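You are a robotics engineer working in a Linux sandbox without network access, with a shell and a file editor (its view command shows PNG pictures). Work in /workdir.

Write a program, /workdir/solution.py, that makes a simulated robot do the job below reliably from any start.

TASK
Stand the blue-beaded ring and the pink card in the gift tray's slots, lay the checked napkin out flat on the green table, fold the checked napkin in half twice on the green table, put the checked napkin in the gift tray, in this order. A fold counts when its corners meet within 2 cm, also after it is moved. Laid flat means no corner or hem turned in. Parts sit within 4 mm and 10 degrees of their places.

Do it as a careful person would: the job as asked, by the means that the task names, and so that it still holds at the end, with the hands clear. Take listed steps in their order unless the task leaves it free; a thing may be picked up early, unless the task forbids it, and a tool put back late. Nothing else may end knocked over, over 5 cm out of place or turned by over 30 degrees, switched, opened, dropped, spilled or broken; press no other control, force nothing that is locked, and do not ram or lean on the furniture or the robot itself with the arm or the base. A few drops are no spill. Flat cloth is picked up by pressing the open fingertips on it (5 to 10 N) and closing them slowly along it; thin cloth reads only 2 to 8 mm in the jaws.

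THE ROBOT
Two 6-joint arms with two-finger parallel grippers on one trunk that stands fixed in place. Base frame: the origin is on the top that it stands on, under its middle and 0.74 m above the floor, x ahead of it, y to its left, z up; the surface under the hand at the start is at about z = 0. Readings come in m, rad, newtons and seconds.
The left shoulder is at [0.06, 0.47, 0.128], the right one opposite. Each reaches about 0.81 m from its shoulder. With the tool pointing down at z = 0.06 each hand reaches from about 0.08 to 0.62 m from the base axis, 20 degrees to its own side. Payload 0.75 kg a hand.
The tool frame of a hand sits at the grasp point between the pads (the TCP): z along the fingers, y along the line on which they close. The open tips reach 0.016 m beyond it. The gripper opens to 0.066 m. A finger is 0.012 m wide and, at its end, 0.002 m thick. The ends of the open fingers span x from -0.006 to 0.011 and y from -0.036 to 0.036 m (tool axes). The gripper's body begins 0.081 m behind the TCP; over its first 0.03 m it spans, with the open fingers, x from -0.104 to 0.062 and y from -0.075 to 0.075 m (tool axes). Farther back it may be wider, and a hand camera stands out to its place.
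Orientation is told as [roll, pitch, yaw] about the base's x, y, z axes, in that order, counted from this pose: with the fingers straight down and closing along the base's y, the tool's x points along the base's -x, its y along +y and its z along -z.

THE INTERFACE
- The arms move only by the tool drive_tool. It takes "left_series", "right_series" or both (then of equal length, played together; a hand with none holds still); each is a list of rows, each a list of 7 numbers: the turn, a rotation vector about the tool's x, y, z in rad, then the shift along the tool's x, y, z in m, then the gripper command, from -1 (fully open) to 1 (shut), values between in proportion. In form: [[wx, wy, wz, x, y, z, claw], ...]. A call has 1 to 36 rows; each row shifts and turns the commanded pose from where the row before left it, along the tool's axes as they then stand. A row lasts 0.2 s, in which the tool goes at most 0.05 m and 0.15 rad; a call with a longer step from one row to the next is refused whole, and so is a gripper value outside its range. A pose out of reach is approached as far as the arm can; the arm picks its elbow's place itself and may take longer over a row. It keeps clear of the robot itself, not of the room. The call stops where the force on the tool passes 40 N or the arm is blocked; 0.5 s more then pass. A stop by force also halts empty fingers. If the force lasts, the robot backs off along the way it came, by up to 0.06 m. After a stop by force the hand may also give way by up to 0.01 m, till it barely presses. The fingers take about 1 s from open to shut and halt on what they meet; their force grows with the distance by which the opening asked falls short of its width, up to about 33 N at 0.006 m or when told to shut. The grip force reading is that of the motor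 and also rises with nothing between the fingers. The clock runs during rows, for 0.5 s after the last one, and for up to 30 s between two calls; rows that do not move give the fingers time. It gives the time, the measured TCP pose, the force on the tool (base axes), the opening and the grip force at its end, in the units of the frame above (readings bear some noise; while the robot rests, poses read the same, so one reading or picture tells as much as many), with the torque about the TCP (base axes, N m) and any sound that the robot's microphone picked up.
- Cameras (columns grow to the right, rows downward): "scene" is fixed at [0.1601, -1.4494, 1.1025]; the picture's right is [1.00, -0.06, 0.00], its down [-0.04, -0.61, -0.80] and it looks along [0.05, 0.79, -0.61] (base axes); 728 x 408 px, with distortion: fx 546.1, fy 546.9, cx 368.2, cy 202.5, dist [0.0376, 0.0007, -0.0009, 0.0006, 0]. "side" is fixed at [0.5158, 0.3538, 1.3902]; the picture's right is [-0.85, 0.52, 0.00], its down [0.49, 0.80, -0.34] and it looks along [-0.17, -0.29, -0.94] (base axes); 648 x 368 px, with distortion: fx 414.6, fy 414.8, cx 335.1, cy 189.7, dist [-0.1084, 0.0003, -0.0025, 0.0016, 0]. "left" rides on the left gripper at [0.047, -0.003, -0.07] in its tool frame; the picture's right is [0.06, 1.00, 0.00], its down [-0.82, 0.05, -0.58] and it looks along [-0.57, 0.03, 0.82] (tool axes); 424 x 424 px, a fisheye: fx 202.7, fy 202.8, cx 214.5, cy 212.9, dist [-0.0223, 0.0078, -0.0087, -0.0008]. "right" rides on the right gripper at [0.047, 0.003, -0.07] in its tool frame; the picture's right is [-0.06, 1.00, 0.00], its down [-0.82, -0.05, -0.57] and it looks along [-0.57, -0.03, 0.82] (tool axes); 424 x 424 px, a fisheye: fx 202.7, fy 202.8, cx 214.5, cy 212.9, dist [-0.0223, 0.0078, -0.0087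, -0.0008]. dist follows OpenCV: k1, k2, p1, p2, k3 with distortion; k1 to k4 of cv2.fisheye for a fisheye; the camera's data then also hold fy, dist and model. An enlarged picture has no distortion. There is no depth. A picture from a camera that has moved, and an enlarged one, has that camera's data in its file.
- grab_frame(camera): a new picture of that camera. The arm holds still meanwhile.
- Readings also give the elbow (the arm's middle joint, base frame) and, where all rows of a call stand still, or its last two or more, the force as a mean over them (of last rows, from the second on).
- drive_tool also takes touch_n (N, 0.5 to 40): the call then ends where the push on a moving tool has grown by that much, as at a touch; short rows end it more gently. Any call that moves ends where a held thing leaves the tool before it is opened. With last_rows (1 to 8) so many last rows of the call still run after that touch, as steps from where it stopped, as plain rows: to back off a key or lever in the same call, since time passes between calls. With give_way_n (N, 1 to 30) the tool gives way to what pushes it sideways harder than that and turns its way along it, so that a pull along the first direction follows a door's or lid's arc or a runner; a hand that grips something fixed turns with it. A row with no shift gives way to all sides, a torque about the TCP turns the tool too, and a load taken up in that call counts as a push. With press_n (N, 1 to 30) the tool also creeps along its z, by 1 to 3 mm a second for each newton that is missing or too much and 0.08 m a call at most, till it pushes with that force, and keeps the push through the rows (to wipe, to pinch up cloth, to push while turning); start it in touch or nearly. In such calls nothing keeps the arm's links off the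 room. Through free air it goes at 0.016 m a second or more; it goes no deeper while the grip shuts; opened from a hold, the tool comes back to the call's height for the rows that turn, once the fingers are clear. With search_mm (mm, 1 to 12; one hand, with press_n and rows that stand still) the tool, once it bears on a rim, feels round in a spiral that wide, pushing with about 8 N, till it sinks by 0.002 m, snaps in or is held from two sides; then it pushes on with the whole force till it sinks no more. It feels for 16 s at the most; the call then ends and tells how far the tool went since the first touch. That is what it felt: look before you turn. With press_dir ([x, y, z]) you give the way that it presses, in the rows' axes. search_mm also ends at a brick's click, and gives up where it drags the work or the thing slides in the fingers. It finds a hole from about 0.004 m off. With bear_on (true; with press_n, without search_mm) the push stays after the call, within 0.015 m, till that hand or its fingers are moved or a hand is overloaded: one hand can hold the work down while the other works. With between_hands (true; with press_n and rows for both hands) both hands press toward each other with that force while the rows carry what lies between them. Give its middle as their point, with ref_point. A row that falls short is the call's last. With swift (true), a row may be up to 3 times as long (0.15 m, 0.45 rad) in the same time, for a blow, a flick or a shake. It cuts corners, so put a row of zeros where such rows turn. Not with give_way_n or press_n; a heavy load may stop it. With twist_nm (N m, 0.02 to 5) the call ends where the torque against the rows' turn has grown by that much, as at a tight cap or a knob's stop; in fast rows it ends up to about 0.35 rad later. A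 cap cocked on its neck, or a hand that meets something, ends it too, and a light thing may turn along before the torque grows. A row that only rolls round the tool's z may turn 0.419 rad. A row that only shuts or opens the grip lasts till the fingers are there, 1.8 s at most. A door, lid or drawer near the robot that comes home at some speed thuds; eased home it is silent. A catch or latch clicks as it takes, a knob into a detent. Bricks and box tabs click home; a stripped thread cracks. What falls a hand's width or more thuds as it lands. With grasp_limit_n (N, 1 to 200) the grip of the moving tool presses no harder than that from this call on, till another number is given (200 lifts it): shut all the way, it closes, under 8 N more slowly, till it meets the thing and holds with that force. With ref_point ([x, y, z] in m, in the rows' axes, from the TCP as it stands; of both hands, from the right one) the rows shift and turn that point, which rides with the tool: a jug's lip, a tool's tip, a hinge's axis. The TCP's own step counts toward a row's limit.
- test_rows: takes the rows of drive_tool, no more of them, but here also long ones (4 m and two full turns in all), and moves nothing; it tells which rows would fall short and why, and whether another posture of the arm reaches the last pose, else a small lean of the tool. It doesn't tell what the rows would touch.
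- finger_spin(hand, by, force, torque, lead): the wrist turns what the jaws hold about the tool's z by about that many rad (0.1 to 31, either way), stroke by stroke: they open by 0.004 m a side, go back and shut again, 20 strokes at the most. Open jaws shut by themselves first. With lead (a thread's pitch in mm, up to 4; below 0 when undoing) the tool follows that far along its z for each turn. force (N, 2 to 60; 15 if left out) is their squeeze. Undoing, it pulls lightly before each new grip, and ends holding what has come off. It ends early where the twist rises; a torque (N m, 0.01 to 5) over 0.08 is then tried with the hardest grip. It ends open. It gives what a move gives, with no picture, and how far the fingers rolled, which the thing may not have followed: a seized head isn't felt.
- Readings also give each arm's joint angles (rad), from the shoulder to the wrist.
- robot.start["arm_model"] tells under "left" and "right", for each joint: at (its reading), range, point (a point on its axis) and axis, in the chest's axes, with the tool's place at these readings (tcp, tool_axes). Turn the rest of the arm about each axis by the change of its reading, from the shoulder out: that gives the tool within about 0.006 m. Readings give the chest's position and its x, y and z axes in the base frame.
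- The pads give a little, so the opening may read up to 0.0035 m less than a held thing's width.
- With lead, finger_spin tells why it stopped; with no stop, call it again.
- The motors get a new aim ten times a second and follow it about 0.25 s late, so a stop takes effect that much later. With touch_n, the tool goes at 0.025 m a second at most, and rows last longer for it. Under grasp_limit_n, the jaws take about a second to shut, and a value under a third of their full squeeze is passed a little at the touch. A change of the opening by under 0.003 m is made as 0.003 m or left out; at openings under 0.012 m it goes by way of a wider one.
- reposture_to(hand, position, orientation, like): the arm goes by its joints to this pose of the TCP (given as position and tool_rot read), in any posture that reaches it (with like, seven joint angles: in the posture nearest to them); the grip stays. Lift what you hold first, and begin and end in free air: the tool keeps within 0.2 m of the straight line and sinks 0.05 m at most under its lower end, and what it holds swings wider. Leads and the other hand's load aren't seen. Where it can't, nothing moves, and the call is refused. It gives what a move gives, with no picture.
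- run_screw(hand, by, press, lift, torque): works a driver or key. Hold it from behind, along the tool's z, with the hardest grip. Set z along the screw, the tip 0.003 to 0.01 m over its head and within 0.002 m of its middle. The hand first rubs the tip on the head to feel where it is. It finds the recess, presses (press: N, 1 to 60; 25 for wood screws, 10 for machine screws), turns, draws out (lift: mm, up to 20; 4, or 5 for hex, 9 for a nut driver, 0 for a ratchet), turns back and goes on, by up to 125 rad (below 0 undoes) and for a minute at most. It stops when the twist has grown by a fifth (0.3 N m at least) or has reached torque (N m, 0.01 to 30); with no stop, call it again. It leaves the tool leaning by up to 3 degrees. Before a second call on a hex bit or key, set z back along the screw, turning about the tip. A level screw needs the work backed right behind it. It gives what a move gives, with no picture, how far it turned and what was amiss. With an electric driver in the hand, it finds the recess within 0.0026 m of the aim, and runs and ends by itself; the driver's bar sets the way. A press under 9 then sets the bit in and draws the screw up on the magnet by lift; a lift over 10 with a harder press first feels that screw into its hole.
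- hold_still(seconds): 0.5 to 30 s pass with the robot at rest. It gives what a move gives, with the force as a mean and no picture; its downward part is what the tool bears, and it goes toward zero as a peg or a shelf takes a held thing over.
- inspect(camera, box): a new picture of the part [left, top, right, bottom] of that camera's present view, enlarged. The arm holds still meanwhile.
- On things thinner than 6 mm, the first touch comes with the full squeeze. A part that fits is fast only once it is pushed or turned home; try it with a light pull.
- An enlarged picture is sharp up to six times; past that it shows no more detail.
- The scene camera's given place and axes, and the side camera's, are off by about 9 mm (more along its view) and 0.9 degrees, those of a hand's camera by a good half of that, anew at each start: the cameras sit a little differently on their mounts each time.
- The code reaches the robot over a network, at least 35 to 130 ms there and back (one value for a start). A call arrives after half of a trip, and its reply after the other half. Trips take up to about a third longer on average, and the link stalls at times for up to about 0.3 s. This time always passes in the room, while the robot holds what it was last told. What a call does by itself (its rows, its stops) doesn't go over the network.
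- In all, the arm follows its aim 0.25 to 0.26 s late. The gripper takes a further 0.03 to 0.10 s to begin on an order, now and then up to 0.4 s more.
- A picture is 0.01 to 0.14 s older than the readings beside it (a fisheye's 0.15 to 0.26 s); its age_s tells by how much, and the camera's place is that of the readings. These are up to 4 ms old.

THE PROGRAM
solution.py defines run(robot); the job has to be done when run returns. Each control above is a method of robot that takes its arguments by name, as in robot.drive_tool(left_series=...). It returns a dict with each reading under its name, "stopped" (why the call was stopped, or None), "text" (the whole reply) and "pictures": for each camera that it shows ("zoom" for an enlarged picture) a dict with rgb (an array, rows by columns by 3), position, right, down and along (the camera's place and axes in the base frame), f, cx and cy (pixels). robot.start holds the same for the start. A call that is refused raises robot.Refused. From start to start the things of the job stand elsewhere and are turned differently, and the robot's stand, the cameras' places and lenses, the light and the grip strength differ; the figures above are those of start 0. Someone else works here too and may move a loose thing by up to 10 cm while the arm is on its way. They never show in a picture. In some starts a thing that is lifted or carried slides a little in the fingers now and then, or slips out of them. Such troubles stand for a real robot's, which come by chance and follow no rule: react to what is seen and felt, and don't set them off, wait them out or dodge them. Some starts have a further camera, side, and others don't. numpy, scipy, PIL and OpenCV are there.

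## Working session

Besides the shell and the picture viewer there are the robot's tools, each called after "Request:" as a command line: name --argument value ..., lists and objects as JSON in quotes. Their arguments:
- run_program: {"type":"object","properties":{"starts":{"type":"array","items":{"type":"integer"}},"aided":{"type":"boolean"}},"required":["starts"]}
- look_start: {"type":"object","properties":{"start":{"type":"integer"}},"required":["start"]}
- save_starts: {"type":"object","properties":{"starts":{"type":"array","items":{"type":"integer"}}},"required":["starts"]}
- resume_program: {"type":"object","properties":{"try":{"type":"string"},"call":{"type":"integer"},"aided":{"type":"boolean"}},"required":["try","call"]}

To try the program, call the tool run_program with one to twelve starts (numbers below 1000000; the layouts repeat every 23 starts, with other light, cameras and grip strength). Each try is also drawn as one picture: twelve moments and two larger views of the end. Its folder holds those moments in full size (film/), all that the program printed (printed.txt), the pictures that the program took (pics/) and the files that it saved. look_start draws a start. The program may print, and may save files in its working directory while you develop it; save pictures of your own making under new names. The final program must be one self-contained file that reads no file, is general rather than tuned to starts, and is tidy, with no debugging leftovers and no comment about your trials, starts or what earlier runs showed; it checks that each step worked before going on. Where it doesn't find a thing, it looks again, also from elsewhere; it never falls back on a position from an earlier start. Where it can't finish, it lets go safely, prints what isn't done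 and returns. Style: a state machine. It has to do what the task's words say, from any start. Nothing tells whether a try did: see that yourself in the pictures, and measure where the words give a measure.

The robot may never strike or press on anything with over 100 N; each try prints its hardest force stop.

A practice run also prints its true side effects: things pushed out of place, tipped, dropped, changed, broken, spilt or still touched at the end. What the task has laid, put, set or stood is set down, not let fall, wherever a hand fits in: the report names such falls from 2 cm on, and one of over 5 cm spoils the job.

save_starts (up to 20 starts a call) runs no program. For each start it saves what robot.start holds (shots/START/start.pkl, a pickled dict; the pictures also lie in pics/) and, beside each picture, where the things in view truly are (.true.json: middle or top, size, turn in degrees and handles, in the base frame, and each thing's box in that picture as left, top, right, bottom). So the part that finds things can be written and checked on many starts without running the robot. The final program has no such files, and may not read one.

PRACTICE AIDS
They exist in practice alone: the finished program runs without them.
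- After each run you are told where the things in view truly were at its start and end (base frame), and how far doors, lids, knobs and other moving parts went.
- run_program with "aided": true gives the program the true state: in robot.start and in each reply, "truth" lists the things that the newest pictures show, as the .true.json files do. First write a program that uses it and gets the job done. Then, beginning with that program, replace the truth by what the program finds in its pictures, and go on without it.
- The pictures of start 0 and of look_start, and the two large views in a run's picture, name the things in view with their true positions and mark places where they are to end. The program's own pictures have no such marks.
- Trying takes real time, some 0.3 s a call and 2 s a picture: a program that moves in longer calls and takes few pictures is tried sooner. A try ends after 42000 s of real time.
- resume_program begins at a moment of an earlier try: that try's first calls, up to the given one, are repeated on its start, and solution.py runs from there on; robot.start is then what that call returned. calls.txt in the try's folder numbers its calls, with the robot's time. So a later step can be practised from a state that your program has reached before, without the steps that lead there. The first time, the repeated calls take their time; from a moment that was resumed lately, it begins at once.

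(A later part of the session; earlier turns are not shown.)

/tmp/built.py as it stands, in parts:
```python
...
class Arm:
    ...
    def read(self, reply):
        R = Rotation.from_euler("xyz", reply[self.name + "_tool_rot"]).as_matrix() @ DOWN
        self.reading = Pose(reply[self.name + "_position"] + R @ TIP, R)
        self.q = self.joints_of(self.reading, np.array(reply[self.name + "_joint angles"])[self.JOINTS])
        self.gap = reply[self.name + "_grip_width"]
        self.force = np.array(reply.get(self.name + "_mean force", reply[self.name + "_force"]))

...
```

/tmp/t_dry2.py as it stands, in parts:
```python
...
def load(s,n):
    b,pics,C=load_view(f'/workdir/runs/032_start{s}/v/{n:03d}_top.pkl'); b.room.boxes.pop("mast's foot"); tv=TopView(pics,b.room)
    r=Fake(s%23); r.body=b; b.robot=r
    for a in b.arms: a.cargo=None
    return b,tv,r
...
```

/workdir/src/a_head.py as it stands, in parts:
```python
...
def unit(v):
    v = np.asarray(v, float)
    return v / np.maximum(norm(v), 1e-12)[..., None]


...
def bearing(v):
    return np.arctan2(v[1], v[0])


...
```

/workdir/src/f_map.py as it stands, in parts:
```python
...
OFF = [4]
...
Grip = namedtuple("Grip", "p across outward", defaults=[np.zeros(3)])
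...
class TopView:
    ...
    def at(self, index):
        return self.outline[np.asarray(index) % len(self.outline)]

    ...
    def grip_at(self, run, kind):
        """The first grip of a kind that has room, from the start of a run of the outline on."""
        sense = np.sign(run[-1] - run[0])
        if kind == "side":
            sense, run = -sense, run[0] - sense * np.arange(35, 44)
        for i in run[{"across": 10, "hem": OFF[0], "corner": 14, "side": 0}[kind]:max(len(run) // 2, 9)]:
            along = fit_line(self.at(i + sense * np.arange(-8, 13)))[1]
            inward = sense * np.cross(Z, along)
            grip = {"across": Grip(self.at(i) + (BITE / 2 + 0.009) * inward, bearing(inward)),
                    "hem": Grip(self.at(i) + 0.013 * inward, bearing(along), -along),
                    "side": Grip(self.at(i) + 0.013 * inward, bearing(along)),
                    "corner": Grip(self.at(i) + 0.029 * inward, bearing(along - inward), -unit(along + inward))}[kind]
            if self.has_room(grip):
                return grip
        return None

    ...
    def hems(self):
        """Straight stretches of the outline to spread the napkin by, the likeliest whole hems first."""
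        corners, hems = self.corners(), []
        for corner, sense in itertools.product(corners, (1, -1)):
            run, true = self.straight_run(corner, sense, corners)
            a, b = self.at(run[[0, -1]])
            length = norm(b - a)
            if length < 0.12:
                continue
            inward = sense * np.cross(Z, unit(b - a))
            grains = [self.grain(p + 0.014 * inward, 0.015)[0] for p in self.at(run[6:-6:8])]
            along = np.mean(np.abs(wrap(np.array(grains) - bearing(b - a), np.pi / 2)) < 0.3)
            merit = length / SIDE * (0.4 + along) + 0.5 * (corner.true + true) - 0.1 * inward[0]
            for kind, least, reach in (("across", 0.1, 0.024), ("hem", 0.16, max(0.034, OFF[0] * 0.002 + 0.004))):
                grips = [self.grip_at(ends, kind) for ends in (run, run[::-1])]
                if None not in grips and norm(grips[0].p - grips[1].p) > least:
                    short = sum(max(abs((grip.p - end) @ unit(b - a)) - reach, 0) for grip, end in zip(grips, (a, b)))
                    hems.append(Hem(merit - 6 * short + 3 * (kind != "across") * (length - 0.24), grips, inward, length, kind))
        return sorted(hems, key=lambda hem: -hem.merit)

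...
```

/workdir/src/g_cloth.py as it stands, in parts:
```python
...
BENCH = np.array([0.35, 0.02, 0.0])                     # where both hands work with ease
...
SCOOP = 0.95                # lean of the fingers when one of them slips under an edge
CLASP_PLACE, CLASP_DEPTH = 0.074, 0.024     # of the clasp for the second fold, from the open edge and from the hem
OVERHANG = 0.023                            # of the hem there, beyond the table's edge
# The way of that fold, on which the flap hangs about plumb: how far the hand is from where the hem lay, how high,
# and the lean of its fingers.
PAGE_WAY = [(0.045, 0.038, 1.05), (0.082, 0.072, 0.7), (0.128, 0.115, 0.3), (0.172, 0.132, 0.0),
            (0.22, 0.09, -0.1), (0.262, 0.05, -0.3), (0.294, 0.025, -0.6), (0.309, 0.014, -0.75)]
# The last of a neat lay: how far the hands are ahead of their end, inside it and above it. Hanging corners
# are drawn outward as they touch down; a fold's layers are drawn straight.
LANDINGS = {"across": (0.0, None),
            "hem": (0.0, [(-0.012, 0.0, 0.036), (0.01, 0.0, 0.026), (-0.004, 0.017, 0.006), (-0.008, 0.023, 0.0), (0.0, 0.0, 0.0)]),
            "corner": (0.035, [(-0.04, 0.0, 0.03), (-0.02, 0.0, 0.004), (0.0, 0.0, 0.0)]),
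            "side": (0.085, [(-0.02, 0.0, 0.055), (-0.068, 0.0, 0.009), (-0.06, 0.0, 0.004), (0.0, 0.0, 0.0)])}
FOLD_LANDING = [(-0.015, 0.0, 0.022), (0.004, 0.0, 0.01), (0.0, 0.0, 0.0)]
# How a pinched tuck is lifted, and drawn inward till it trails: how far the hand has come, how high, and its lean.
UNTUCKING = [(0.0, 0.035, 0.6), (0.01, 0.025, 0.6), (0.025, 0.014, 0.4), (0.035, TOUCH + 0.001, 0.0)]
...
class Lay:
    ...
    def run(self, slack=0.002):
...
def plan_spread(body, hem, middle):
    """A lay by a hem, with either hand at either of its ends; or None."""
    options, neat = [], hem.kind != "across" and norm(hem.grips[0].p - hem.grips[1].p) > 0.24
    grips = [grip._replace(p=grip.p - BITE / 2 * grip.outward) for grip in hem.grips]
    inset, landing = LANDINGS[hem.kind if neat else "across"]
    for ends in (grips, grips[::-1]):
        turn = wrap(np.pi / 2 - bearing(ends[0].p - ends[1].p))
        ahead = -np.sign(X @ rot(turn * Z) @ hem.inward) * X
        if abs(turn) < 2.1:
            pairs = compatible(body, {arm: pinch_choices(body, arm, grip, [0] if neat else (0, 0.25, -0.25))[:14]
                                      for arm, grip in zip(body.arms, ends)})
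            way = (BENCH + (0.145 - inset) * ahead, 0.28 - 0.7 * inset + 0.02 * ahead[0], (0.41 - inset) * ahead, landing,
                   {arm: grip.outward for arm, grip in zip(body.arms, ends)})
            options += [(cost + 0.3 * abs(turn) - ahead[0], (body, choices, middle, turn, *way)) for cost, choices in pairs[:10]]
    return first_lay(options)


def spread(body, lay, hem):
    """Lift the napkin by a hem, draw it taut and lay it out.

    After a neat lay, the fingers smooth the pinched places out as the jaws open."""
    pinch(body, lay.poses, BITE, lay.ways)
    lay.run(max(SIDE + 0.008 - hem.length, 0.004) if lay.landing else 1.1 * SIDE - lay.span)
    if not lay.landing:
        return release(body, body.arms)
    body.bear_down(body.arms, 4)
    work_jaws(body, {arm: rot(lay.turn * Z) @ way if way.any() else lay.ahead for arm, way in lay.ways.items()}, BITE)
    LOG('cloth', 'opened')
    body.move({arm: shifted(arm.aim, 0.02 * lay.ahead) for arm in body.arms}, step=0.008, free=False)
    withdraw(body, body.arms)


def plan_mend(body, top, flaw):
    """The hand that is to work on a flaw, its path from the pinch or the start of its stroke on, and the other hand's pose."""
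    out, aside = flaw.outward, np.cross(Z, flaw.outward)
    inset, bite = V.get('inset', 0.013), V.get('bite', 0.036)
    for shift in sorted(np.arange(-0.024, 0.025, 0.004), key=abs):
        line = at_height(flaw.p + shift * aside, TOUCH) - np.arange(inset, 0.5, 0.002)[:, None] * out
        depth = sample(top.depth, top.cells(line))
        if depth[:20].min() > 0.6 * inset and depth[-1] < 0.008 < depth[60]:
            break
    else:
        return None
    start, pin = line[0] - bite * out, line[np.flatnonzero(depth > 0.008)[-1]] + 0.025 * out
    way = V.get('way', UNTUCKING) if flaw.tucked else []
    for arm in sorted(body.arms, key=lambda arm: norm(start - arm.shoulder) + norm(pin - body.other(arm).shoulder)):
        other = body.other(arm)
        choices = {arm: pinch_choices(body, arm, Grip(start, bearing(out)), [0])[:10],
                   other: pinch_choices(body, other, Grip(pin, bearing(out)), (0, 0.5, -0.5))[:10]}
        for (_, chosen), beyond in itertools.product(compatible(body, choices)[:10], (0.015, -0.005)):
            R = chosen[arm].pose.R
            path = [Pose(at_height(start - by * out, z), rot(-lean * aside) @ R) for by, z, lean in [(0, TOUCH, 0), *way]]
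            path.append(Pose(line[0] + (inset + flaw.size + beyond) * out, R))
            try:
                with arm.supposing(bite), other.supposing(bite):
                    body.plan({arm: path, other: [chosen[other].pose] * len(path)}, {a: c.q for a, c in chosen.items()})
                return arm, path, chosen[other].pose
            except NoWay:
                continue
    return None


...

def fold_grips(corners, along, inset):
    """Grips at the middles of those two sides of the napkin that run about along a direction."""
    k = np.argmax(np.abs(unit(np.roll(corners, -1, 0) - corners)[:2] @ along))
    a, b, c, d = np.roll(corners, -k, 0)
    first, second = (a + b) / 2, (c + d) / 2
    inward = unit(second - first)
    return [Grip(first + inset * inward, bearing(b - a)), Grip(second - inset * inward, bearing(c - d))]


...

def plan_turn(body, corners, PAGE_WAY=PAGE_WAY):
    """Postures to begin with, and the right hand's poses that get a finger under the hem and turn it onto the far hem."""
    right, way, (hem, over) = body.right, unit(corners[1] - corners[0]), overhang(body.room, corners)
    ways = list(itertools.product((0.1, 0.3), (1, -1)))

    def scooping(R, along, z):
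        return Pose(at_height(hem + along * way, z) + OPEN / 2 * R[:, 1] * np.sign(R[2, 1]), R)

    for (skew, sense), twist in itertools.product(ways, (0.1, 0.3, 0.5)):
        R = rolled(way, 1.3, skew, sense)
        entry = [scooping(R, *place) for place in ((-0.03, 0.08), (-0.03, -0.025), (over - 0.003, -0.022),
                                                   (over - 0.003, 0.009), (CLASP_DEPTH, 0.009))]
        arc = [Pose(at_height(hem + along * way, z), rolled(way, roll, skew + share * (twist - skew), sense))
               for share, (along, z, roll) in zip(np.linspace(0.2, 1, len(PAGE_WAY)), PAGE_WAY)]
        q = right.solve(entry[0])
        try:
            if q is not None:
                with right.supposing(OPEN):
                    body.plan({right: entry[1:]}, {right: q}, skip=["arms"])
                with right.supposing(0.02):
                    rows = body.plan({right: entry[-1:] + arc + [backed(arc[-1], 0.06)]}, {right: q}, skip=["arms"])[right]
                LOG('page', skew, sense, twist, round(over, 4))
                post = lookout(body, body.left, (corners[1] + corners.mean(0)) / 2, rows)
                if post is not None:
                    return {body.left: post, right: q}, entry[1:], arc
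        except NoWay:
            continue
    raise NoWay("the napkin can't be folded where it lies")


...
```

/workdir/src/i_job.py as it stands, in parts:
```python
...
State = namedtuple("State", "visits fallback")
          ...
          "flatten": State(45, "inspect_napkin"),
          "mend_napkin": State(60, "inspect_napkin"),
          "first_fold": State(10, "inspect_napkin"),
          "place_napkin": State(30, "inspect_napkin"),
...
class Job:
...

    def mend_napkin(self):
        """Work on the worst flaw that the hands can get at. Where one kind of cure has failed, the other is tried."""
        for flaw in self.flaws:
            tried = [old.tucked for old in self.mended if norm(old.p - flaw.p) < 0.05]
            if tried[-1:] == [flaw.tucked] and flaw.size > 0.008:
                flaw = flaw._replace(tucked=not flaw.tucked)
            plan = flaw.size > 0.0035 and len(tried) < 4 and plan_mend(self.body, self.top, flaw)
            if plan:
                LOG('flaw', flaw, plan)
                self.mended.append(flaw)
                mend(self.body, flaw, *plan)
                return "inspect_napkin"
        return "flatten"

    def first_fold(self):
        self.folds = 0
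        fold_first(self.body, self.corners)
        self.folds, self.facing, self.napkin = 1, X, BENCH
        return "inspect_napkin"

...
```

```bash
cd /workdir && sed -n 315,363p src/i_job.py; sed -n 1,20p src/f_map.py; cat dev/job.py dev/exp.py dev/build.py dev/page.py /tmp/rel.py
```

```text
        self.napkin, self.facing = stops[-1][0], rot(stops[-1][1] * Z) @ self.facing

    def attempt(self, action, *arguments):
        """Do something that may fail without further harm; tells whether it worked."""
        try:
            action(*arguments)
            return True
        except (Trouble, self.body.robot.Refused) as trouble:
            LOG('trouble', trouble)
            print(f"while letting go: {trouble}")
            return False

    def recover(self, trouble, keep_card=True):
        """Set down what the hands hold, and raise them. A card is kept, as it can't be picked off the table."""
        body = self.body
        self.unsure |= {"ring", "stand", "block"} | ({"tray"} if "slot" in str(trouble) else set())
        for arm in body.arms:
            if not isinstance(trouble, (Stopped, NoWay)):
                arm.push = np.zeros(3)
            if arm.cargo and (isinstance(trouble, Lost) or arm.gap < arm.cargo.grasp.width - 0.006):
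                name, arm.cargo, frame = arm.cargo.name, None, compose(arm.pose, arm.cargo.held)
                if name != "card":
                    note_place(self.room, name, level(frame, 0.0))
            if arm.cargo and not (keep_card and arm.cargo.name == "card"):
                self.attempt(carry, body, arm, hand_over_places(self.room, arm.cargo.name))
                self.attempt(put_down, body, arm)
        holders = [arm for arm in body.arms if holds_cloth(arm)]
        for arm in body.arms:
            if arm.cargo is None and arm not in holders and arm.pose.p[2] < 0.1:
                self.attempt(body.grip, {arm: max(arm.width, DEEP_BITE)})
                self.attempt(withdraw, body, [arm])
        if holders:
            self.napkin = at_height(holders[0].pose.p, 0)
            self.attempt(lower_cloth, body, holders)
            self.attempt(release, body, holders)

    def finish(self):
        """Let go, put back what was moved aside, clear the hands and tell what is not done."""
        if self.done < len(STEPS):
            self.recover(Trouble("giving up"), keep_card=False)
            for name in ("stand", "block") if self.done > 1 else ():
                self.attempt(self.put_back, name)
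        self.attempt(self.body.travel, {arm: arm.parked for arm in self.body.arms})
        left = STEPS[self.done:] + [f"put the {name} back" for name in ("stand", "block") if not self.is_home(name)]
        print("Not done: " + "; ".join(left) + "." if left else "All done.")


def run(robot):
    Job(robot).run()
from f_things import *

# ---------------------------------------------------------------------------- the napkin, seen from above

SIDE = 0.34                 # of the napkin
CHECKS = 0.024              # from one of its blue stripes to the next
OFF = [4]
BITE = 0.046                # the jaws' opening for a pinch

Corner = namedtuple("Corner", "index p outward angle true")
# Where to pinch, the bearing along which the jaws close, and the way that the hand is to move as they open.
Grip = namedtuple("Grip", "p across outward", defaults=[np.zeros(3)])
# Corners, lengths of the sides, how far the outline strays from the sides, and how far it stays from each corner.
Quad = namedtuple("Quad", "corners sides strays cuts")
Flaw = namedtuple("Flaw", "size p outward tucked")                      # so much cloth is missing there, or slack
Hem = namedtuple("Hem", "merit grips inward length kind")


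def blur(values, width, order=0):
    return ndimage.gaussian_filter(values * 1.0, width, order)
"""dev wrapper: the job with logging against the truth"""
from aided import *
import i_job
from i_job import *
NAMES={'cornered ring':'blue-beaded ring','ring':'blue-beaded ring','fallen ring':'blue-beaded ring','card':'pink card','stand':'card stand','block':'ring block','full stand':'card stand'}
def tr(d,n):
    t=d.truth.get(NAMES[n]); return '%s %s y%.0f t%.0f'%(n,(np.array(t['centre'])*1e3).round().astype(int),t['yaw'],t['tilt']) if t else ''
def ntr(d):
    t=d.truth.get('checked napkin')
    if not t or 'own_corners' not in t: return None,''
    C=np.array(t['own_corners']); D=norm(C[:,None]-C)*1e3
    s='open %.2f top %.0f'%(t['lies_open'],t['top_z']*1e3)
    if D.max()<60: s+=' worst %.0f '%D.max()+' '.join(str((c*1e3).round().astype(int)) for c in C[np.argsort(-C[:,2])])
    elif np.sort(D,1)[:,1].max()<50: s+=' pairs %.0f %.0f '%(np.sort(D,1)[:,1].min(),np.sort(D,1)[:,1].max())+' '.join(str((c*1e3).round().astype(int)) for c in C[np.lexsort((-C[:,2],C[:,1]>C[:,1].mean()))])
    return C,s
def hook(d,job,verbose=1):
    b=job.body; cur=['ring']; store=[]; os.makedirs('v',exist_ok=True); last={}
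    def dump(name,obj):
        b.robot=None; pickle.dump(obj,open(name,'wb')); b.robot=d
    def peek():
        if d.truth: d.inspect(camera='right',box=[150,150,270,270])
    import g_cloth
    if not hasattr(g_cloth,'ov0'): g_cloth.ov0=g_cloth.overview
    def ov(body,c):
        last['pics']=g_cloth.ov0(body,c); return last['pics']
    g_cloth.overview=i_job.overview=ov
    def log(tag,*a):
        if tag=='state':
            print(f'{d.n} t{d.t:.0f} == {a[0]}')
            if a[0]!='inspect_napkin': dump(f'c{d.n:03d}.pkl',(d.n,d.start,d.truth,job,a[0]))
        elif tag=='trouble':
            import traceback; print('   at','<'.join(f'{f.name}:{f.lineno}' for f in traceback.extract_tb(a[0].__traceback__)[:0:-1]))
        elif tag=='fit':
            p,name,f,q,f0=a; cv2.imwrite(f'v/{d.n:03d}_{name.replace(" ","")}_{p.arm.name}.png',fitpic(p)[...,::-1])
            if name in NAMES: cur[0]=name
            dump(f'v/{d.n:03d}_fit.pkl',(b,name,p.arm.name,p.data,p.q,p.width,f0,f,dict(d.truth)))
            print(f' {d.n} fit {p.arm.name[0]} {name} {told(f,f0)} q{q:.2f}', '|',tr(d,cur[0]))
        elif tag=='gripped': print(f' {d.n} gripped {a[0].gap} lean {np.degrees(np.arccos(min(1,-a[0].pose.R[2,2]))):.0f}')
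        elif tag in('at','down'): print(f' {d.n} {tag}',told(a[1]))
        elif tag=='slot': peek(); print(f' {d.n} {a[1]}',told(a[2]),a[0].force.round(),'|',tr(d,cur[0]))
        elif tag=='any ring': print(f' {d.n} any ring',told(a[0]),round(a[1],2),'|',tr(d,'ring'))
        elif tag=='napkin':
            tv=a[0]; C,s=ntr(d); q,_,dev,cuts=tv.quad(); last['tv']=tv; last['C']=C; last['f']=f'v/{d.n:03d}_top.png'
            print(f' {d.n} NAP area {tv.area:.4f} dev {dev*1e3:.0f} sides',(norm(np.roll(q,-1,0)-q)*1e3).round().astype(int),'folds',a[1],'|',s,'cuts',(cuts*1e3).round().astype(int))
            cv2.imwrite(last['f'],draw(tv,C)); dump(f'v/{d.n:03d}_top.pkl',(b,[(p.arm.name,p.data,p.q,p.width) for p in last['pics']],C))
        elif tag in('hem','trail'):
            pts=[g.p for g in a[0].grips] if tag=='hem' else [p.p for p in a[0].values()]
            print(f' {d.n} {tag}','%.2f%s'%(a[0].merit,a[0].kind[0].upper()) if tag=='hem' else [x.name for x in a[0]],*[(p[:2]*1e3).round().astype(int) for p in pts])
            cv2.imwrite(last['f'],draw(last['tv'],last['C'],pts)); last['C'] is None or print('     held',*[norm((last['C']-p)[:,:2]).argmin() for p in pts])
        elif tag=='press': last['press']=[((x.pose.p-P.p)*1e3).round(1).tolist() for x,P in a[0].items()]
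        elif tag=='shut': last['shut']=[x.gap for x in a[0]]
        elif tag=='lifted': print(f' {d.n} pinch',last['press'],last.get('shut'),[x.gap for x in a[0]])
        elif tag in('cloth','slid'):
            if d.truth:
                if tag=='cloth' and a[0] in('before','under','in') and not V.get('quick'): keep(d,a[0],b.zoom(b.right,b.right.pose.p,0.075))
                if tag=='cloth' and a[0] in('before','under','in') and V.get('quick'): pass
                else: film(d,a[0] if a else tag,('scene',),at_height(np.mean([x.pose.p for x in b.arms if x.pose.p[2]<0.15],0),0.02),0.16)
                C=ntr(d)[0]; print(f' {d.n}',tag,*a,*['%s %.4f'%((x.pose.p*1e3).round().astype(int),x.gap) for x in b.arms if x.pose.p[2]<0.15],'|',*[(c*1e3).round().astype(int) for c in C])
        elif tag=='miss':
            tv,goal,ways,askew,miss=a; C=ntr(d)[0]; w=lambda v:(np.asarray(v)@ways.T*1e3).round().astype(int)
            print(f' {d.n} MISS',w(miss),'askew',w(0.17*askew)[1],'plain %.2f %.2f'%(tv.plain[0].min(),tv.plain[1]),'hand',w(b.right.pose.p-goal),'|',*['%s z%.0f'%(w(c-goal),c[2]*1e3) for c in C[np.argsort(-C[:,2])]])
            cv2.imwrite(f'v/{d.n:03d}_miss.png',draw(tv,C,[goal,goal+miss],0.17))
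        elif tag=='taut': print(f' {d.n} span {a[0]:.3f} -> {a[1]:.3f}',[x.gap for x in b.arms])
        elif tag=='laid':
            if job.folds>0: peek(); print(f' {d.n} laid',ntr(d)[1])
        elif tag=='flaws':
            if a[0]:
                C=last['C']; s=[]
                for k in range(4):
                    x=[x for x in a[0] if norm((x.p-C[k])[:2])<0.035 and x.size>0.005]; s.append('%d%s'%(x[0].size*1e3,'T'*int(x[0].tucked)) if x else '^%d'%(C[k,2]*1e3) if C[k,2]>0.009 else '-')
                print('     flaws ['+' '.join(s)+']',' '.join('%.0f%s@%d,%d'%(x.size*1e3,'T'*int(x.tucked),*(x.p[:2]*1e3)) for x in a[0][:4]))
        elif tag=='flaw':
            x,(arm,path,pin)=a; print(f' {d.n} MEND {arm.name} %.0f%s@%d,%d'%(x.size*1e3,'T'*int(x.tucked),*(x.p[:2]*1e3)),'n',x.outward[:2].round(1),'pin',(pin.p[:2]*1e3).round().astype(int))
            if 'tv' in last: cv2.imwrite(last['f'],draw(last['tv'],last['C'],[path[0].p,path[-1].p,pin.p]))
        elif tag=='mend':
            if V.get('watch'):
                arm,x=a[1:]; keep(d,a[0],b.zoom(arm,at_height(arm.pose.p+0.01*x.outward,0.003),0.06)); C=ntr(d)[0]; c=C[np.argmin(norm(C-x.p))]-x.p; p=arm.pose.p-x.p
                print('  ',d.n,a[0],'tip s%.0f z%.0f gap %.1f | corner s%.0f t%.0f z%.0f'%tuple(1e3*v for v in(p@x.outward,arm.pose.p[2],arm.gap,c@x.outward,c@np.cross(Z,x.outward),c[2]+x.p[2])),arm.force.round())
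        elif tag in('calibrated','tray','page'): print(' ',tag,*a)
    HOOK[0]=log
def report(d): print('END',int(d.t),'calls',d.n,*[tr(d,n) for n in('ring','card','stand','block')],ntr(d)[1])
def whole(robot):
    d=begin(robot); job=Job(d); d.body=job.body; hook(d,job); job.run(); report(d)
def go_on(robot,path,state=None):
    d=begin(robot); d.n,d.start,T,job,st=pickle.load(open(path,'rb')); d.truth={**T,**d.truth}; d.body=job.body; job.body.robot=d
    job.room.boxes.pop("mast's foot",None); job.__dict__.setdefault('mended',[]); hook(d,job); return d,job,state or st
"""dev: capped runs with the truth deciding what is flat or folded"""
from job import *
import g_cloth, f_map
TCAP=[760]
def true_folds(d):
    t=d.truth['checked napkin']; C=np.array(t['own_corners']); D=np.sort(norm(C[:,None]-C),1)
    if D.max()<0.0205: return 2
    if D[:,1].max()<0.02 and D[:,2].min()>0.3: return 1
    if D[:,1].min()>0.329 and t['lies_open']>=0.96: return 0
    return None
def sides(d):
    t=d.truth['checked napkin']; C=np.array(t['own_corners']); c=C.mean(0); o=np.argsort(np.arctan2(*(C-c)[:,1::-1].T))
    return ' '.join('%d:%s'%(i,(C[i]*1e3).round().astype(int)) for i in o)
def gated(d,job,cap,gate=True,films=True):
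    own=g_cloth.folds_of; log0=HOOK[0]
    def log(tag,*a):
        if tag=='napkin':
            log0(tag,a[0],(own(a[0].quad()),true_folds(d)))
            if d.truth['checked napkin']['lies_open']>0.8: print('     ',sides(d))
            return
        if tag=='state' and d.t>TCAP[0]: i_job.STATES.update({k:State(0,None) for k in('flatten','mend_napkin','ring','card')})
        if tag=='centre': print(f' {d.n} centre',*[np.round(x,4) if not isinstance(x,Arm) else '' for x in a]); return
        if tag=='taut':
            log0(tag,*a)
            if films: film(d,'taut',('scene',),[0.42,0,0.2],0.27); print('     hang',sides(d))
            return
        if tag=='laid':
            if films: film(d,'laid',('scene',),[0.38,0,0.03],0.24); print(f' {d.n} laid',ntr(d)[1],sides(d))
            return
        log0(tag,*a)
    HOOK[0]=log
    if gate: i_job.folds_of=lambda quad: true_folds(d)
    i_job.STATES['inspect_napkin']=State(job.visits['inspect_napkin']+cap,'inspect_napkin')
    i_job.STATES['flatten']=State(job.visits['flatten']+cap-1,'inspect_napkin')
def batch(variants,cap):
    def go(robot):
        v=variants[startno()]; V.update(v); d=begin(robot); print('variant',v)
        job=Job(d); d.body=job.body; hook(d,job); gated(d,job,cap,gate=False)
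        finish=job.finish; job.finish=lambda:None; job.__dict__.pop('finish'); Job.finish,fin=(lambda s:None),Job.finish
        job.run()
        if job.visits['inspect_napkin']==0:
            print('RIGID FAILED',job.done); job.recover(Trouble('x'),False); job.room.boxes.pop('napkin',None); job.run('inspect_napkin')
        fin(job); report(d)
    return guarded(go)
def cloth_batch(variants,gate=True,films=False):
    def go(robot):
        v=variants.get(startno(),{}); V.update(v); V['quick']=1; d=begin(robot); print('variant',v)
        job=Job(d); d.body=job.body; hook(d,job); gated(d,job,40,gate=gate,films=films); log1=HOOK[0]
        def log(tag,*a):
            if tag=='state' and a[0]=='to_edge': i_job.STATES['flatten']=State(0,None)
            if tag=='state': print(f'[real {time.time()-d.t0:.0f}]',end=' ')
            if tag=='cloth' and a[0] in('opened','nipped','pinched','alone','drawn') or tag=='slid': return
            log1(tag,*a)
        HOOK[0]=log; Job.finish=lambda s:None
        job.survey(); del job.room.boxes['napkin']; job.run('inspect_napkin'); report(d)
    return guarded(go)
"""concatenate src into a single file"""
import re,sys
order='a_head b_arm c_picture d_calib e_body f_things f_map g_cloth h_parts i_job'.split()
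out=[]
for name in order:
    lines=open(f'/workdir/src/{name}.py').read().split('\n'); skip=None; kept=[]
    for l in lines:
        ind=len(l)-len(l.lstrip())
        if skip is not None:
            if l.strip()=='' or ind>skip: continue
            skip=None
        if re.match(r'from [a-z]_\w+ import \*',l) or l.strip().startswith('LOG('): continue
        if l.rstrip().endswith('# dev'):
            if l.strip().startswith('def '): skip=ind
            continue
        kept.append(l.rstrip())
    out.append('\n'.join(kept).strip('\n'))
text='\n\n\n'.join(out)+'\n'
text=re.sub(r'\n{4,}','\n\n\n',text)
assert 'LOG' not in text and '# dev' not in text
compile(text,'solution.py','exec')
import ast,collections
tree=ast.parse(text); names=collections.Counter()
for n in tree.body:
    if isinstance(n,(ast.FunctionDef,ast.ClassDef)): names[n.name]+=1
    elif isinstance(n,ast.Assign):
        for t in n.targets:
            for x in ast.walk(t):
                if isinstance(x,ast.Name): names[x.id]+=1
assert max(names.values())==1,[k for k,v in names.items() if v>1]
used=collections.Counter(x.id if isinstance(x,ast.Name) else x.attr for x in ast.walk(tree) if isinstance(x,(ast.Name,ast.Attribute)) and isinstance(x.ctx,ast.Load))
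meths=[m.name for n in tree.body if isinstance(n,ast.ClassDef) for m in n.body if isinstance(m,ast.FunctionDef) and not m.name.startswith('__')]
print('unused:',[k for k in list(names)+meths if not used[k] and '"%s"'%k not in text and k!='run'])
assert 'V.get' not in text and 'V[' not in text
open(sys.argv[1] if len(sys.argv)>1 else '/workdir/solution.py','w').write(text)
print(len(text.split('\n')),'lines')
"""dev: second fold from a resumed moment"""
from lays import *
from lab import runno, mm, fake_tops
P4=[(0.045,0.038,1.05),(0.082,0.072,0.6),(0.128,0.118,0.2),(0.18,0.139,-0.15),(0.257,0.113,-0.45),(0.29,0.055,-0.6),(0.304,0.022,-0.7),(0.309,0.014,-0.75)]
def plough(body,start,end,lean,width=0.04):
    right=body.right; way=unit(end-start)
    with right.supposing(width):
        picks=body.ranked(right,[Pose(at_height(start,0.009),rot(-lean*np.cross(Z,way))@attitude(bearing(way)+t)) for t in(0,np.pi)])
        for pick in picks:
            try: body.plan({right:[Pose(at_height(end,0.009),pick.pose.R)]},{right:pick.q},skip=['arms']); break
            except NoWay: continue
        else: raise NoWay('plough')
    body.travel({right:right.solve(hovering(right,pick.pose,0.06),pick.q)},widths={right:width}); press(body,{right:pick.pose},3); z=right.pose.p[2]
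    right.push=np.zeros(3); body.settle({right:shifted(pick.pose,(z-0.009+V.get('hover',0.002))*Z)},0.001,2); print('  stroke from',mm(right.pose.p),'touch %.4f'%z)
    for t in(0.55,1.0):
        body.move({right:Pose(at_height(start+t*(end-start),right.aim.p[2]),pick.pose.R)},step=0.012,free=False); snap(body,'stroke',(start+end)/2)
    withdraw(body,[right])
def snap(body,tag,p):
    if type(body.robot._r).__name__!='Fake': keep(body.robot,tag,body.zoom(body.left,at_height(p,0.01),0.13)); print('  ',body.robot.n,tag,mm(body.right.pose.p),ntr(body.robot)[1])
def page(body,corners):
    right=body.right; postures,entry,arc=plan_turn(body,corners,globals()[V['way']]); mid=(corners[1]+corners[2])/2*0.8+(corners[0]+corners[3])/2*0.2
    arc=[Pose(p.p,rot(-V.get('yaw',0)*k*Z)@p.R) for p,k in zip(arc,(0,0.4,1,1,1,0.7,0.3,0))]
    body.travel(postures,widths={right:OPEN}); way,left=unit(corners[[1,3]]-corners[0])
    body.move({right:entry[0]},step=0.025,rest=1); body.move({right:entry[1]},step=0.008,rest=1,free=False)
    body.follow({right:entry[2:]},step=0.008,rest=1,free=False); work_jaws(body,{right:jaw_toward(right,Z)},0.0)
    body.follow({right:arc[:6]},step=0.015,rest=1,free=False); snap(body,'mid',mid)
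    body.follow({right:arc[6:]},step=0.015,rest=1,free=False); snap(body,'landed',mid); print('   hand',mm([(right.pose.p-corners[1])@u for u in(way,left)]))
    work_jaws(body,{right:jaw_toward(right,Z)},0.02); body.move({right:backed(right.aim,0.06)},step=0.012); snap(body,'free',mid)
    if 'lean' in V: plough(body,corners[1]-0.135*way+0.05*left,corners[2]-0.005*way-0.005*left,V['lean']); snap(body,'done',mid)
    i_job.STATES['inspect_napkin']=State(0,None)
def page_test(path,variants,first):
    def go(robot):
        V.update(variants[runno()-first]); d,job,st=go_on(robot,path); print(V); g_cloth.CLASP_PLACE=V['place']; i_job.fold_second=page; Job.finish=lambda s:None
        if type(robot).__name__=='Fake':
            robot.body=job.body; sys.stdout=sys.__stdout__; fake_tops(job); i_job.half_at_edge=lambda top,m,w: rectangle(m,bearing(w),(0.34,0.17),0.0); i_job.TopView=lambda *a:None
        i_job.overhang=lambda r,c:(None,OVERHANG); job.visits['second_fold']=19; job.run('second_fold')
    return guarded(go)
import sys; sys.path[:0]=['/workdir/dev','/workdir/src']
from lab import *
def relief(top,pictures,sig=3):
    rows,cols=ndimage.find_objects(ndimage.binary_dilation(top.mask,iterations=12)*1)[0]
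    points=top.points(np.moveaxis(np.mgrid[rows,cols][::-1],0,-1)); mask=top.mask[rows,cols]
    def seen(picture,shift):
        pixels=picture.view().project(points+shift)
        blue,red=sample(picture.blue,pixels),sample(picture.red,pixels)
        share=np.clip((red+0.5*blue)/0.195,0,1)*(blue>red); pattern=blue-red
        return share*((pattern-pattern[mask].mean())/pattern[mask].std()+2)
    a,b=pictures
    first=seen(a,0*Z); steps=np.arange(-0.008,0.0081,0.002)
    cost=lambda s:np.abs(first-seen(b,at_height(s,0)))[mask].mean()
    s=min(itertools.product(steps,steps),key=cost); s=at_height(min(itertools.product(s[0]+steps[2:-2]/3,s[1]+steps[2:-2]/3),key=cost),0)
    levels=np.arange(-0.004,0.023,0.002)
    costs=np.array([blur((seen(a,z*Z)-seen(b,z*Z+s))**2,sig) for z in levels])
    H=levels[costs.argmin(0)]; 
    return H,costs.min(0),mask,points,s,first
def one(row):
    kind,name,f,o,tz,w=row
    try:
        b,pics,C=load_view(f); b.room.boxes.pop("mast's foot",None)
        if len(pics)<2: return name,None
        top=TopView(pics,b.room,{'flat':0.002,'half':0.004,'quarter':0.008}[kind]); t=time.process_time(); H,c,mask,P,s,first=relief(top,pics); t=time.process_time()-t
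        im=np.hstack([cv2.applyColorMap(np.clip((H+0.004)/0.026*255,0,255).astype(np.uint8),cv2.COLORMAP_JET)*mask[...,None],np.clip(top.rgb[tuple(ndimage.find_objects(ndimage.binary_dilation(top.mask,iterations=12)*1)[0])]*[140,160,125],0,255).astype(np.uint8)[...,::-1]]).astype(np.uint8)
        im=cv2.resize(im,None,fx=2,fy=2); cv2.putText(im,'%s top %d w %s'%(name,tz,w),(2,14),0,0.5,(255,255,255),1)
        os.makedirs('/tmp/rl',exist_ok=True); cv2.imwrite('/tmp/rl/%s_%s.png'%(kind,name.replace('/','_')),im)
        q=top.quad().corners; hs=[np.percentile(H[mask&(norm((P-p)[...,:2])<0.025)],80) if (mask&(norm((P-p)[...,:2])<0.025)).any() else -1 for p in q]
        zs=[C[norm((C-p)[:,:2])<0.04,2].max(initial=0) for p in q]
        return name,'top %2d w %s | max %2.0f p97 %2.0f cost %.2f s %s corners est %s true %s t%.1f'%(tz,w,H[mask].max()*1e3,np.percentile(H[mask],97)*1e3,c[mask].max(),mm(s[:2]),mm(hs),mm(zs),t)
    except Exception as e: return name,repr(e)
if __name__=='__main__':
    from multiprocessing import Pool
    rows=[r for r in pickle.load(open('/tmp/idx.pkl','rb')) if r[0]==sys.argv[1] and int(r[1][:3])>=int(sys.argv[2])]
    with Pool(2) as p:
        for n,s in p.map(one,rows): print(n,s)
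```

```bash
cd /workdir && cp -r src bak/src_107 && python - <<'E'
import re
def sub(path,old,new,count=1):
    s=open(path).read(); assert old in s,(path,old); open(path,'w').write(s.replace(old,new,count))
def cut(path,start,end):
    s=open(path).read(); i=s.index(start); j=s.index(end,i); open(path,'w').write(s[:i]+s[j:])
f='src/f_map.py'; g='src/g_cloth.py'; j='src/i_job.py'
sub(f,'OFF = [4]\n','')
cut(f,'        if kind == "side":','        for i in run[')
sub(f,'run[{"across": 10, "hem": OFF[0], "corner": 14, "side": 0}[kind]:max(len(run) // 2, 9)]','run[{"across": 10, "hem": 4}[kind]:len(run) // 2]')
sub(f,'''bearing(along), -along),
                    "side": Grip(self.at(i) + 0.013 * inward, bearing(along)),
                    "corner": Grip(self.at(i) + 0.029 * inward, bearing(along - inward), -unit(along + inward))}[kind]''','bearing(along), -along)}[kind]')
sub(f,'max(0.034, OFF[0] * 0.002 + 0.004)','0.034')
cut(g,'def plan_mend','def fold_grips')
cut(g,'# How a pinched tuck is lifted','V = {}')
cut(g,'LANDINGS = {','FOLD_LANDING')
sub(g,'FOLD_LANDING =','HEM_LANDING = [(-0.012, 0.0, 0.036), (0.01, 0.0, 0.026), (-0.004, 0.017, 0.006), (-0.008, 0.023, 0.0), (0.0, 0.0, 0.0)]\nFOLD_LANDING =')
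sub(g,'    inset, landing = LANDINGS[hem.kind if neat else "across"]\n','')
sub(g,'''(BENCH + (0.145 - inset) * ahead, 0.28 - 0.7 * inset + 0.02 * ahead[0], (0.41 - inset) * ahead, landing,''','''(BENCH + 0.145 * ahead, 0.28 + 0.02 * ahead[0], 0.41 * ahead, HEM_LANDING if neat else None,''')
sub(g,'way if way.any() else lay.ahead for','way for')
sub(g,', PAGE_WAY=PAGE_WAY)',')')
cut(g,'PAGE_WAY = [','# The last of a neat lay')
sub(g,'# The last of a neat lay','''PAGE_WAY = [(0.045, 0.038, 1.05), (0.082, 0.072, 0.6), (0.128, 0.118, 0.2), (0.18, 0.139, -0.15),
            (0.257, 0.113, -0.45), (0.29, 0.055, -0.6), (0.304, 0.022, -0.7), (0.309, 0.014, -0.75)]
# The last of a neat lay''')
sub(g,'on which the flap hangs about plumb','on which the flap trails the hand')
sub(g,'0.074, 0.024 ','0.08, 0.024 ')
cut(j,'    def mend_napkin','    def first_fold')
sub(j,'          "mend_napkin": State(60, "inspect_napkin"),\n','')
E
python - <<'E'
import pickle
rows=pickle.load(open('/tmp/idx.pkl','rb')); print(rows[0],rows[-1])
E
cat dev/gates.py; sed -n 1,40p dev/lab.py; cat dev/aided.py
```

```text
('flat', '077/58/277', '/workdir/runs/077_start58/v/277_top.pkl', 0.97, 23, None) ('flat', '103/98/155', '/workdir/runs/103_start98/v/155_top.pkl', 0.94, 24, None)
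"""dev: outline features against the truth, for halves and quarters"""
import sys,glob,re; sys.path.insert(0,'/workdir/dev')
from aided import *
from multiprocessing import Pool
def one(f):
    try:
        b,P,C=pickle.load(open(f,'rb'))
        if C is None: return
        D=np.sort(norm(C[:,None]-C),1)
        kind=2 if D.max()<0.14 and np.median(D[:,1])<0.05 else 1 if D[:,1].max()<0.06 and D[:,2].min()>0.28 else None
        if kind is None: return
        b,pics,C=load_view(f); t=TopView(pics,b.room)
        return f,kind,C,t.quad(),t.outline
    except Exception as e: return
if __name__=='__main__':
    cache='/tmp/gates.pkl'; R=pickle.load(open(cache,'rb')) if os.path.exists(cache) else {}
    fs=[f for f in sorted(glob.glob('/workdir/runs/0[5-9]*/v/*_top.pkl')+glob.glob('/workdir/runs/1*/v/*_top.pkl')) if f not in R]
    with Pool(2) as p: R.update(zip(fs,p.map(one,fs)))
    pickle.dump(R,open(cache,'wb')); m=lambda v:' '.join('%4.0f'%(1e3*x) for x in np.ravel(v))
    for K in(1,2):
      for r in R.values():
        if not r or r[1]!=K or r[0]<'/workdir/runs/'+(sys.argv[1:] or ['0'])[0]: continue
        f,kind,C,q,o=r; c=q.corners; name=re.sub(r'.*runs/(\d+)_start(\d+)/v/(\d+).*',r'\1/\2/\3',f)
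        if q.strays>0.012: continue
        if kind==1:
            mid=(c+np.roll(c,-1,0))/2; k=norm(mid-C.mean(0)).argmin(); c=np.roll(c,-k,0); s=np.roll(q.sides,-k); cu=np.roll(q.cuts,-k)
            u=unit(c[1]-c[0]); v=np.cross(u,Z); T=[]
            for e in c[:2]:
                p=C[np.argsort(norm(C-e))[:2]]; p=p[np.argsort(p[:,2])]; dd=p[1]-p[0]; T+=[dd@u,dd@v,norm(dd)]
            print('%-11s open %s spine %s ends %s shear %s dev %s cuts %s | true'%(name,m(s[0]),m(s[2]),m(s[[3,1]]),m([(c[0]-c[3])@u,(c[1]-c[2])@u]),m(q.strays),m(cu[:2])),m(T[:3]),'|',m(T[3:]))
        else:
            k=norm(c-np.median(C,0)).argmin(); c=np.roll(c,-k,0); s=np.roll(q.sides,-k); cu=np.roll(q.cuts,-k); u=unit(c[1]-c[0]); v=np.cross(Z,u)
            print('%-11s sides %s dev %s cuts %s | worst %s'%(name,m(s),m(q.strays),m(cu),m(norm(C[:,None]-C).max())),'|'.join(m([(p-c[0])@u,(p-c[0])@v]) for p in C[np.argsort(C[:,2])]))
"""dev: single cloth experiments from resumed moments"""
from exp import *
def old(robot,path):
    d,b,q=resume(robot,path)
    for a in b.arms: a.cargo=None; a.berth=0.008
    b.room.shoulders=[a.shoulder for a in b.arms]; b.room.frames={}; b.room.homes={}
    b.room.boxes['bed']=b.room.boxes.pop('gift tray')
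    return d,b,q
def corners(d,cam='scene'):
    r=d.inspect(camera=cam,box=[200,60,520,340]) if cam=='scene' else d.inspect(camera=cam,box=[150,150,270,270])
    return np.array(d.truth['checked napkin']['own_corners'])
def mm(p): return str((np.asarray(p)*1e3).round().astype(int))
def lens(d,pairs):
    C=corners(d); return ' '.join('%.0f(z%.0f)'%(1e3*norm((C[i]-C[j])[:2]),1e3*max(C[i,2],C[j,2])) for i,j in pairs)
def down(b,poses,bite,force):
    b.travel({a:a.solve(hovering(a,poses[a],0.05)) if a in poses else a.parked for a in b.arms},widths=dict.fromkeys(poses,bite))
    b.move({a:shifted(p,0.01*Z) for a,p in poses.items()},step=0.025,rest=1,skip=['bed'])
    b.move(poses,step=0.008,rest=1,free=False,skip=['bed']); b.bear_down(list(poses),force)
def rise(b,arms,by,step=0.004):
    for a in arms: a.push=np.zeros(3)
    b.move({a:shifted(a.aim,by*Z) for a in arms},step=step,free=False,skip=['bed'])
def two_layers(d,b,arm,x,y,across,bite,force,pairs,pace=0.006,shut=0.0,restore=True):
    pose=pinch_choices(b,arm,Grip(np.array([x,y,0]),across),[0])[0].pose
    s='x%.3f y%.3f bite %.3f F %d shut %.4f: '%(x,y,bite,force,shut)+lens(d,pairs)
    down(b,{arm:pose},bite,force); s+=' at '+mm(arm.pose.p)+' f%.0f'%arm.force[2]
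    b.grip({arm:shut},pace=pace); s+=' | shut %.4f '%arm.gap+lens(d,pairs)
    rise(b,[arm],0.018); s+=' | %.4f'%arm.gap; rise(b,[arm],0.045,0.02); s+=' up %.4f '%arm.gap+lens(d,pairs)
    print(s)
    if restore:
        b.move({arm:shifted(pose,0.002*Z)},step=0.015,rest=1,free=False); b.bear_down([arm],5); b.grip({arm:OPEN},pace=0.01); rise(b,[arm],0.04,0.02)
def shot(d,tag,pic): keep(d,tag,pic)
def runno():
    import re; return int(re.search(r'runs/(\d+)_',os.getcwd()).group(1))
def close_look(d,b,arm,c,out,tag,r=0.05):
    eye=b.ranked(arm,[Pose(at_height(c+0.0*out,0.05),attitude(y,l)) for y in np.arange(-3,3,0.4) for l in(0,0.3,0.6)])[0]
    b.travel(b.alone(arm,eye.q),widths={arm:OPEN}); keep(d,tag,b.zoom(arm,c-0.02*out,r))
def slide(b,arm,by,step=0.008): b.move({arm:shifted(arm.aim,by)},step=step,free=False,skip=['bed'])
_old=old
def old(robot,path):
    d,b,q=_old(robot,path)
from harness import *
from e_body import *
def room_from_truth(b,d):
    for k in ('blue-beaded ring','pink card','ring block','card stand','gift tray'):
        t=d.truth.get(k)
        if t: b.room.boxes[k]=Box(np.array(t['centre']),np.radians(t['yaw']),t['size'][:2],t['foot_top_z'][1])
def boot(robot):
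    d=begin(robot); b=d.body=Body(d)
    fake=type(robot).__name__=='Fake'
    if fake: robot.body=b; sys.stdout=sys.__stdout__
    for a in b.arms: b.synchronise(a)
    pics=survey(b)
    if fake:
        t=d.truth['green table_top']['top']; table=np.array([0,0.745,t[1]+0.62,0.08,0.62-t[1]]); tray=np.r_[d.truth['gift tray']['centre'][:2],0]; m=0
    else:
        tray=guess_tray(pics); table,tray,m=calibrate(b.arms,pics,tray)
    for a in b.arms: b.greens[a]=np.median([p.green for p in pics if p.arm is a],0)
    b.room.table=table; room_from_truth(b,d)
    print(table,tray,m)
    return d,b,pics,tray
def nap(d,tag=''):
    t=d.truth['checked napkin']; print(tag,'t',d.t,'call',d.n,'real',round(time.time()-d.t0),t.get('own_corners'),t.get('lies_open'),t.get('top_z'))
    return np.array(t['own_corners']),np.array(t['centre'])
from g_cloth import *
def draw(tv,truth=None,marks=(),crop=0.27):
    im=np.clip(tv.rgb*[140,160,125],0,255).astype(np.uint8)[...,::-1]; im=cv2.resize(im,None,fx=2,fy=2)
    u=lambda p: tuple(int(round(v)) for v in tv.cells(p)*2+0.5)
    if tv.area:
        o=tv.outline
        for p in o[::2]: cv2.circle(im,u(p),0,(0,255,255),-1)
        for c in tv.corners():
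            col=(0,0,255) if c.true>0.45 else (0,0,0); cv2.line(im,u(c.p),u(c.p+0.02*c.outward),col,2)
            cv2.putText(im,str(int(np.degrees(c.angle))),u(c.p+0.025*c.outward),0,0.4,col,1)
        for k,h in enumerate(tv.hems()[:3]):
            col=[(0,128,255),(0,200,0),(200,200,0)][k]
            for g in h.grips: cv2.line(im,u(g.p-BITE/2*heading(g.across)),u(g.p+BITE/2*heading(g.across)),col,2 if k==0 else 1)
            cv2.putText(im,'%.2f'%h.merit,u((h.grips[0].p+h.grips[1].p)/2),0,0.55,(0,0,0),2); cv2.line(im,u(h.grips[0].p),u(h.grips[1].p),col,1)
        mid=u((o.min(0)+o.max(0))/2)
    else: mid=(im.shape[1]//2,im.shape[0]//2)
    for i,p in enumerate([] if truth is None else truth): cv2.circle(im,u(p),5,(255,0,255),1); cv2.putText(im,str(i),u(p),0,0.45,(255,0,255),1)
    for p in marks: cv2.drawMarker(im,u(p),(0,140,255),0,12,2)
    h=int(crop*1000); return cv2.getRectSubPix(im,(2*h,2*h),mid)[::-1,::-1].copy() if 0 else cv2.getRectSubPix(im,(2*h,2*h),mid)

def logged(d,b,tag,pics,marks=(),**k):
    tv=TopView(pics,b.room,**k); C,c=nap(d,tag) if 'own_corners' in d.truth['checked napkin'] else (None,None)
    os.makedirs('v',exist_ok=True); cv2.imwrite(f'v/{d.n:03d}_{tag}_top.png',draw(tv,C,marks))
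    b.robot=None; pickle.dump((b,[(p.arm.name,p.data,p.q,p.width) for p in pics],C),open(f'v/{d.n:03d}_{tag}.pkl','wb')); b.robot=d
    return tv
def load_view(f):
    b,P,C=pickle.load(open(f,'rb')); pics=[]
    for name,data,q,w in P:
        a=getattr(b,name); a.q=q; a.gap=w; pics.append(Picture(a,data,b.greens[a]))
    return b,pics,C
def guarded(go):
    def run(robot):
        try: go(robot)
        except Exception:
            import traceback; e=sys.exc_info(); print('FAIL',repr(e[1])[:200],'<'.join(f'{f.name}:{f.lineno}' for f in traceback.extract_tb(e[2])[:0:-1]))
    return run
def startno():
    import re; m=re.search(r'start(\d+)',os.getcwd()); return int(m.group(1)) if m else 0

def shots(d,b,tray):
    """close pictures of ring, card and slots"""
    L,R=b.arms; out=[]
    ring,card=(d.truth[k] for k in('blue-beaded ring','pink card'))
    navy=at_height(tray,0.035)+0.1225*heading(tray[2])+0.0575*heading(tray[2]+np.pi/2); pink=navy-0.115*heading(tray[2]+np.pi/2)
    for t,turn,slot,ryaw in((ring,0,navy,0),(ring,np.pi/2,navy,1.5),(card,np.pi/2,pink,0),(card,0,pink,1.5)):
        p=at_height(t['centre'],0.125); yaw=np.radians(t['yaw'])+turn
        cl=b.ranked(L,[L.upright(p,yaw+h) for h in(0,np.pi)]); cr=b.ranked(R,[R.upright(slot+0.06*Z,ryaw)])
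        if not cl: continue
        b.travel({L:cl[0].q,R:cr[0].q})
        for a,q,r in((L,np.array(t['centre']),0.07),(R,slot,0.065)):
            z=b.zoom(a,q,r); out.append((a.name,t['name'],z.data,z.q,z.width)); keep(d,'shot',z)
    b.robot=None; pickle.dump((b,out,d.truth,tray),open('shots.pkl','wb')); b.robot=d

def fitpic(p,frame=None,size=300):
    im=p.data['rgb'].copy(); e,m=refine.last
    for u,k in zip(e.pixels,m): cv2.circle(im,tuple(np.round(u).astype(int).tolist()),2,(0,255,0) if abs(k)<0.0007 else (255,0,0),-1)
    return im
def told(f,g=None):
    if g is not None: f=compose(inverse(g),f)
    return '%s %s'%((f.p*1e3).round(1),np.degrees(rotvec(f.R)).round(1))
```

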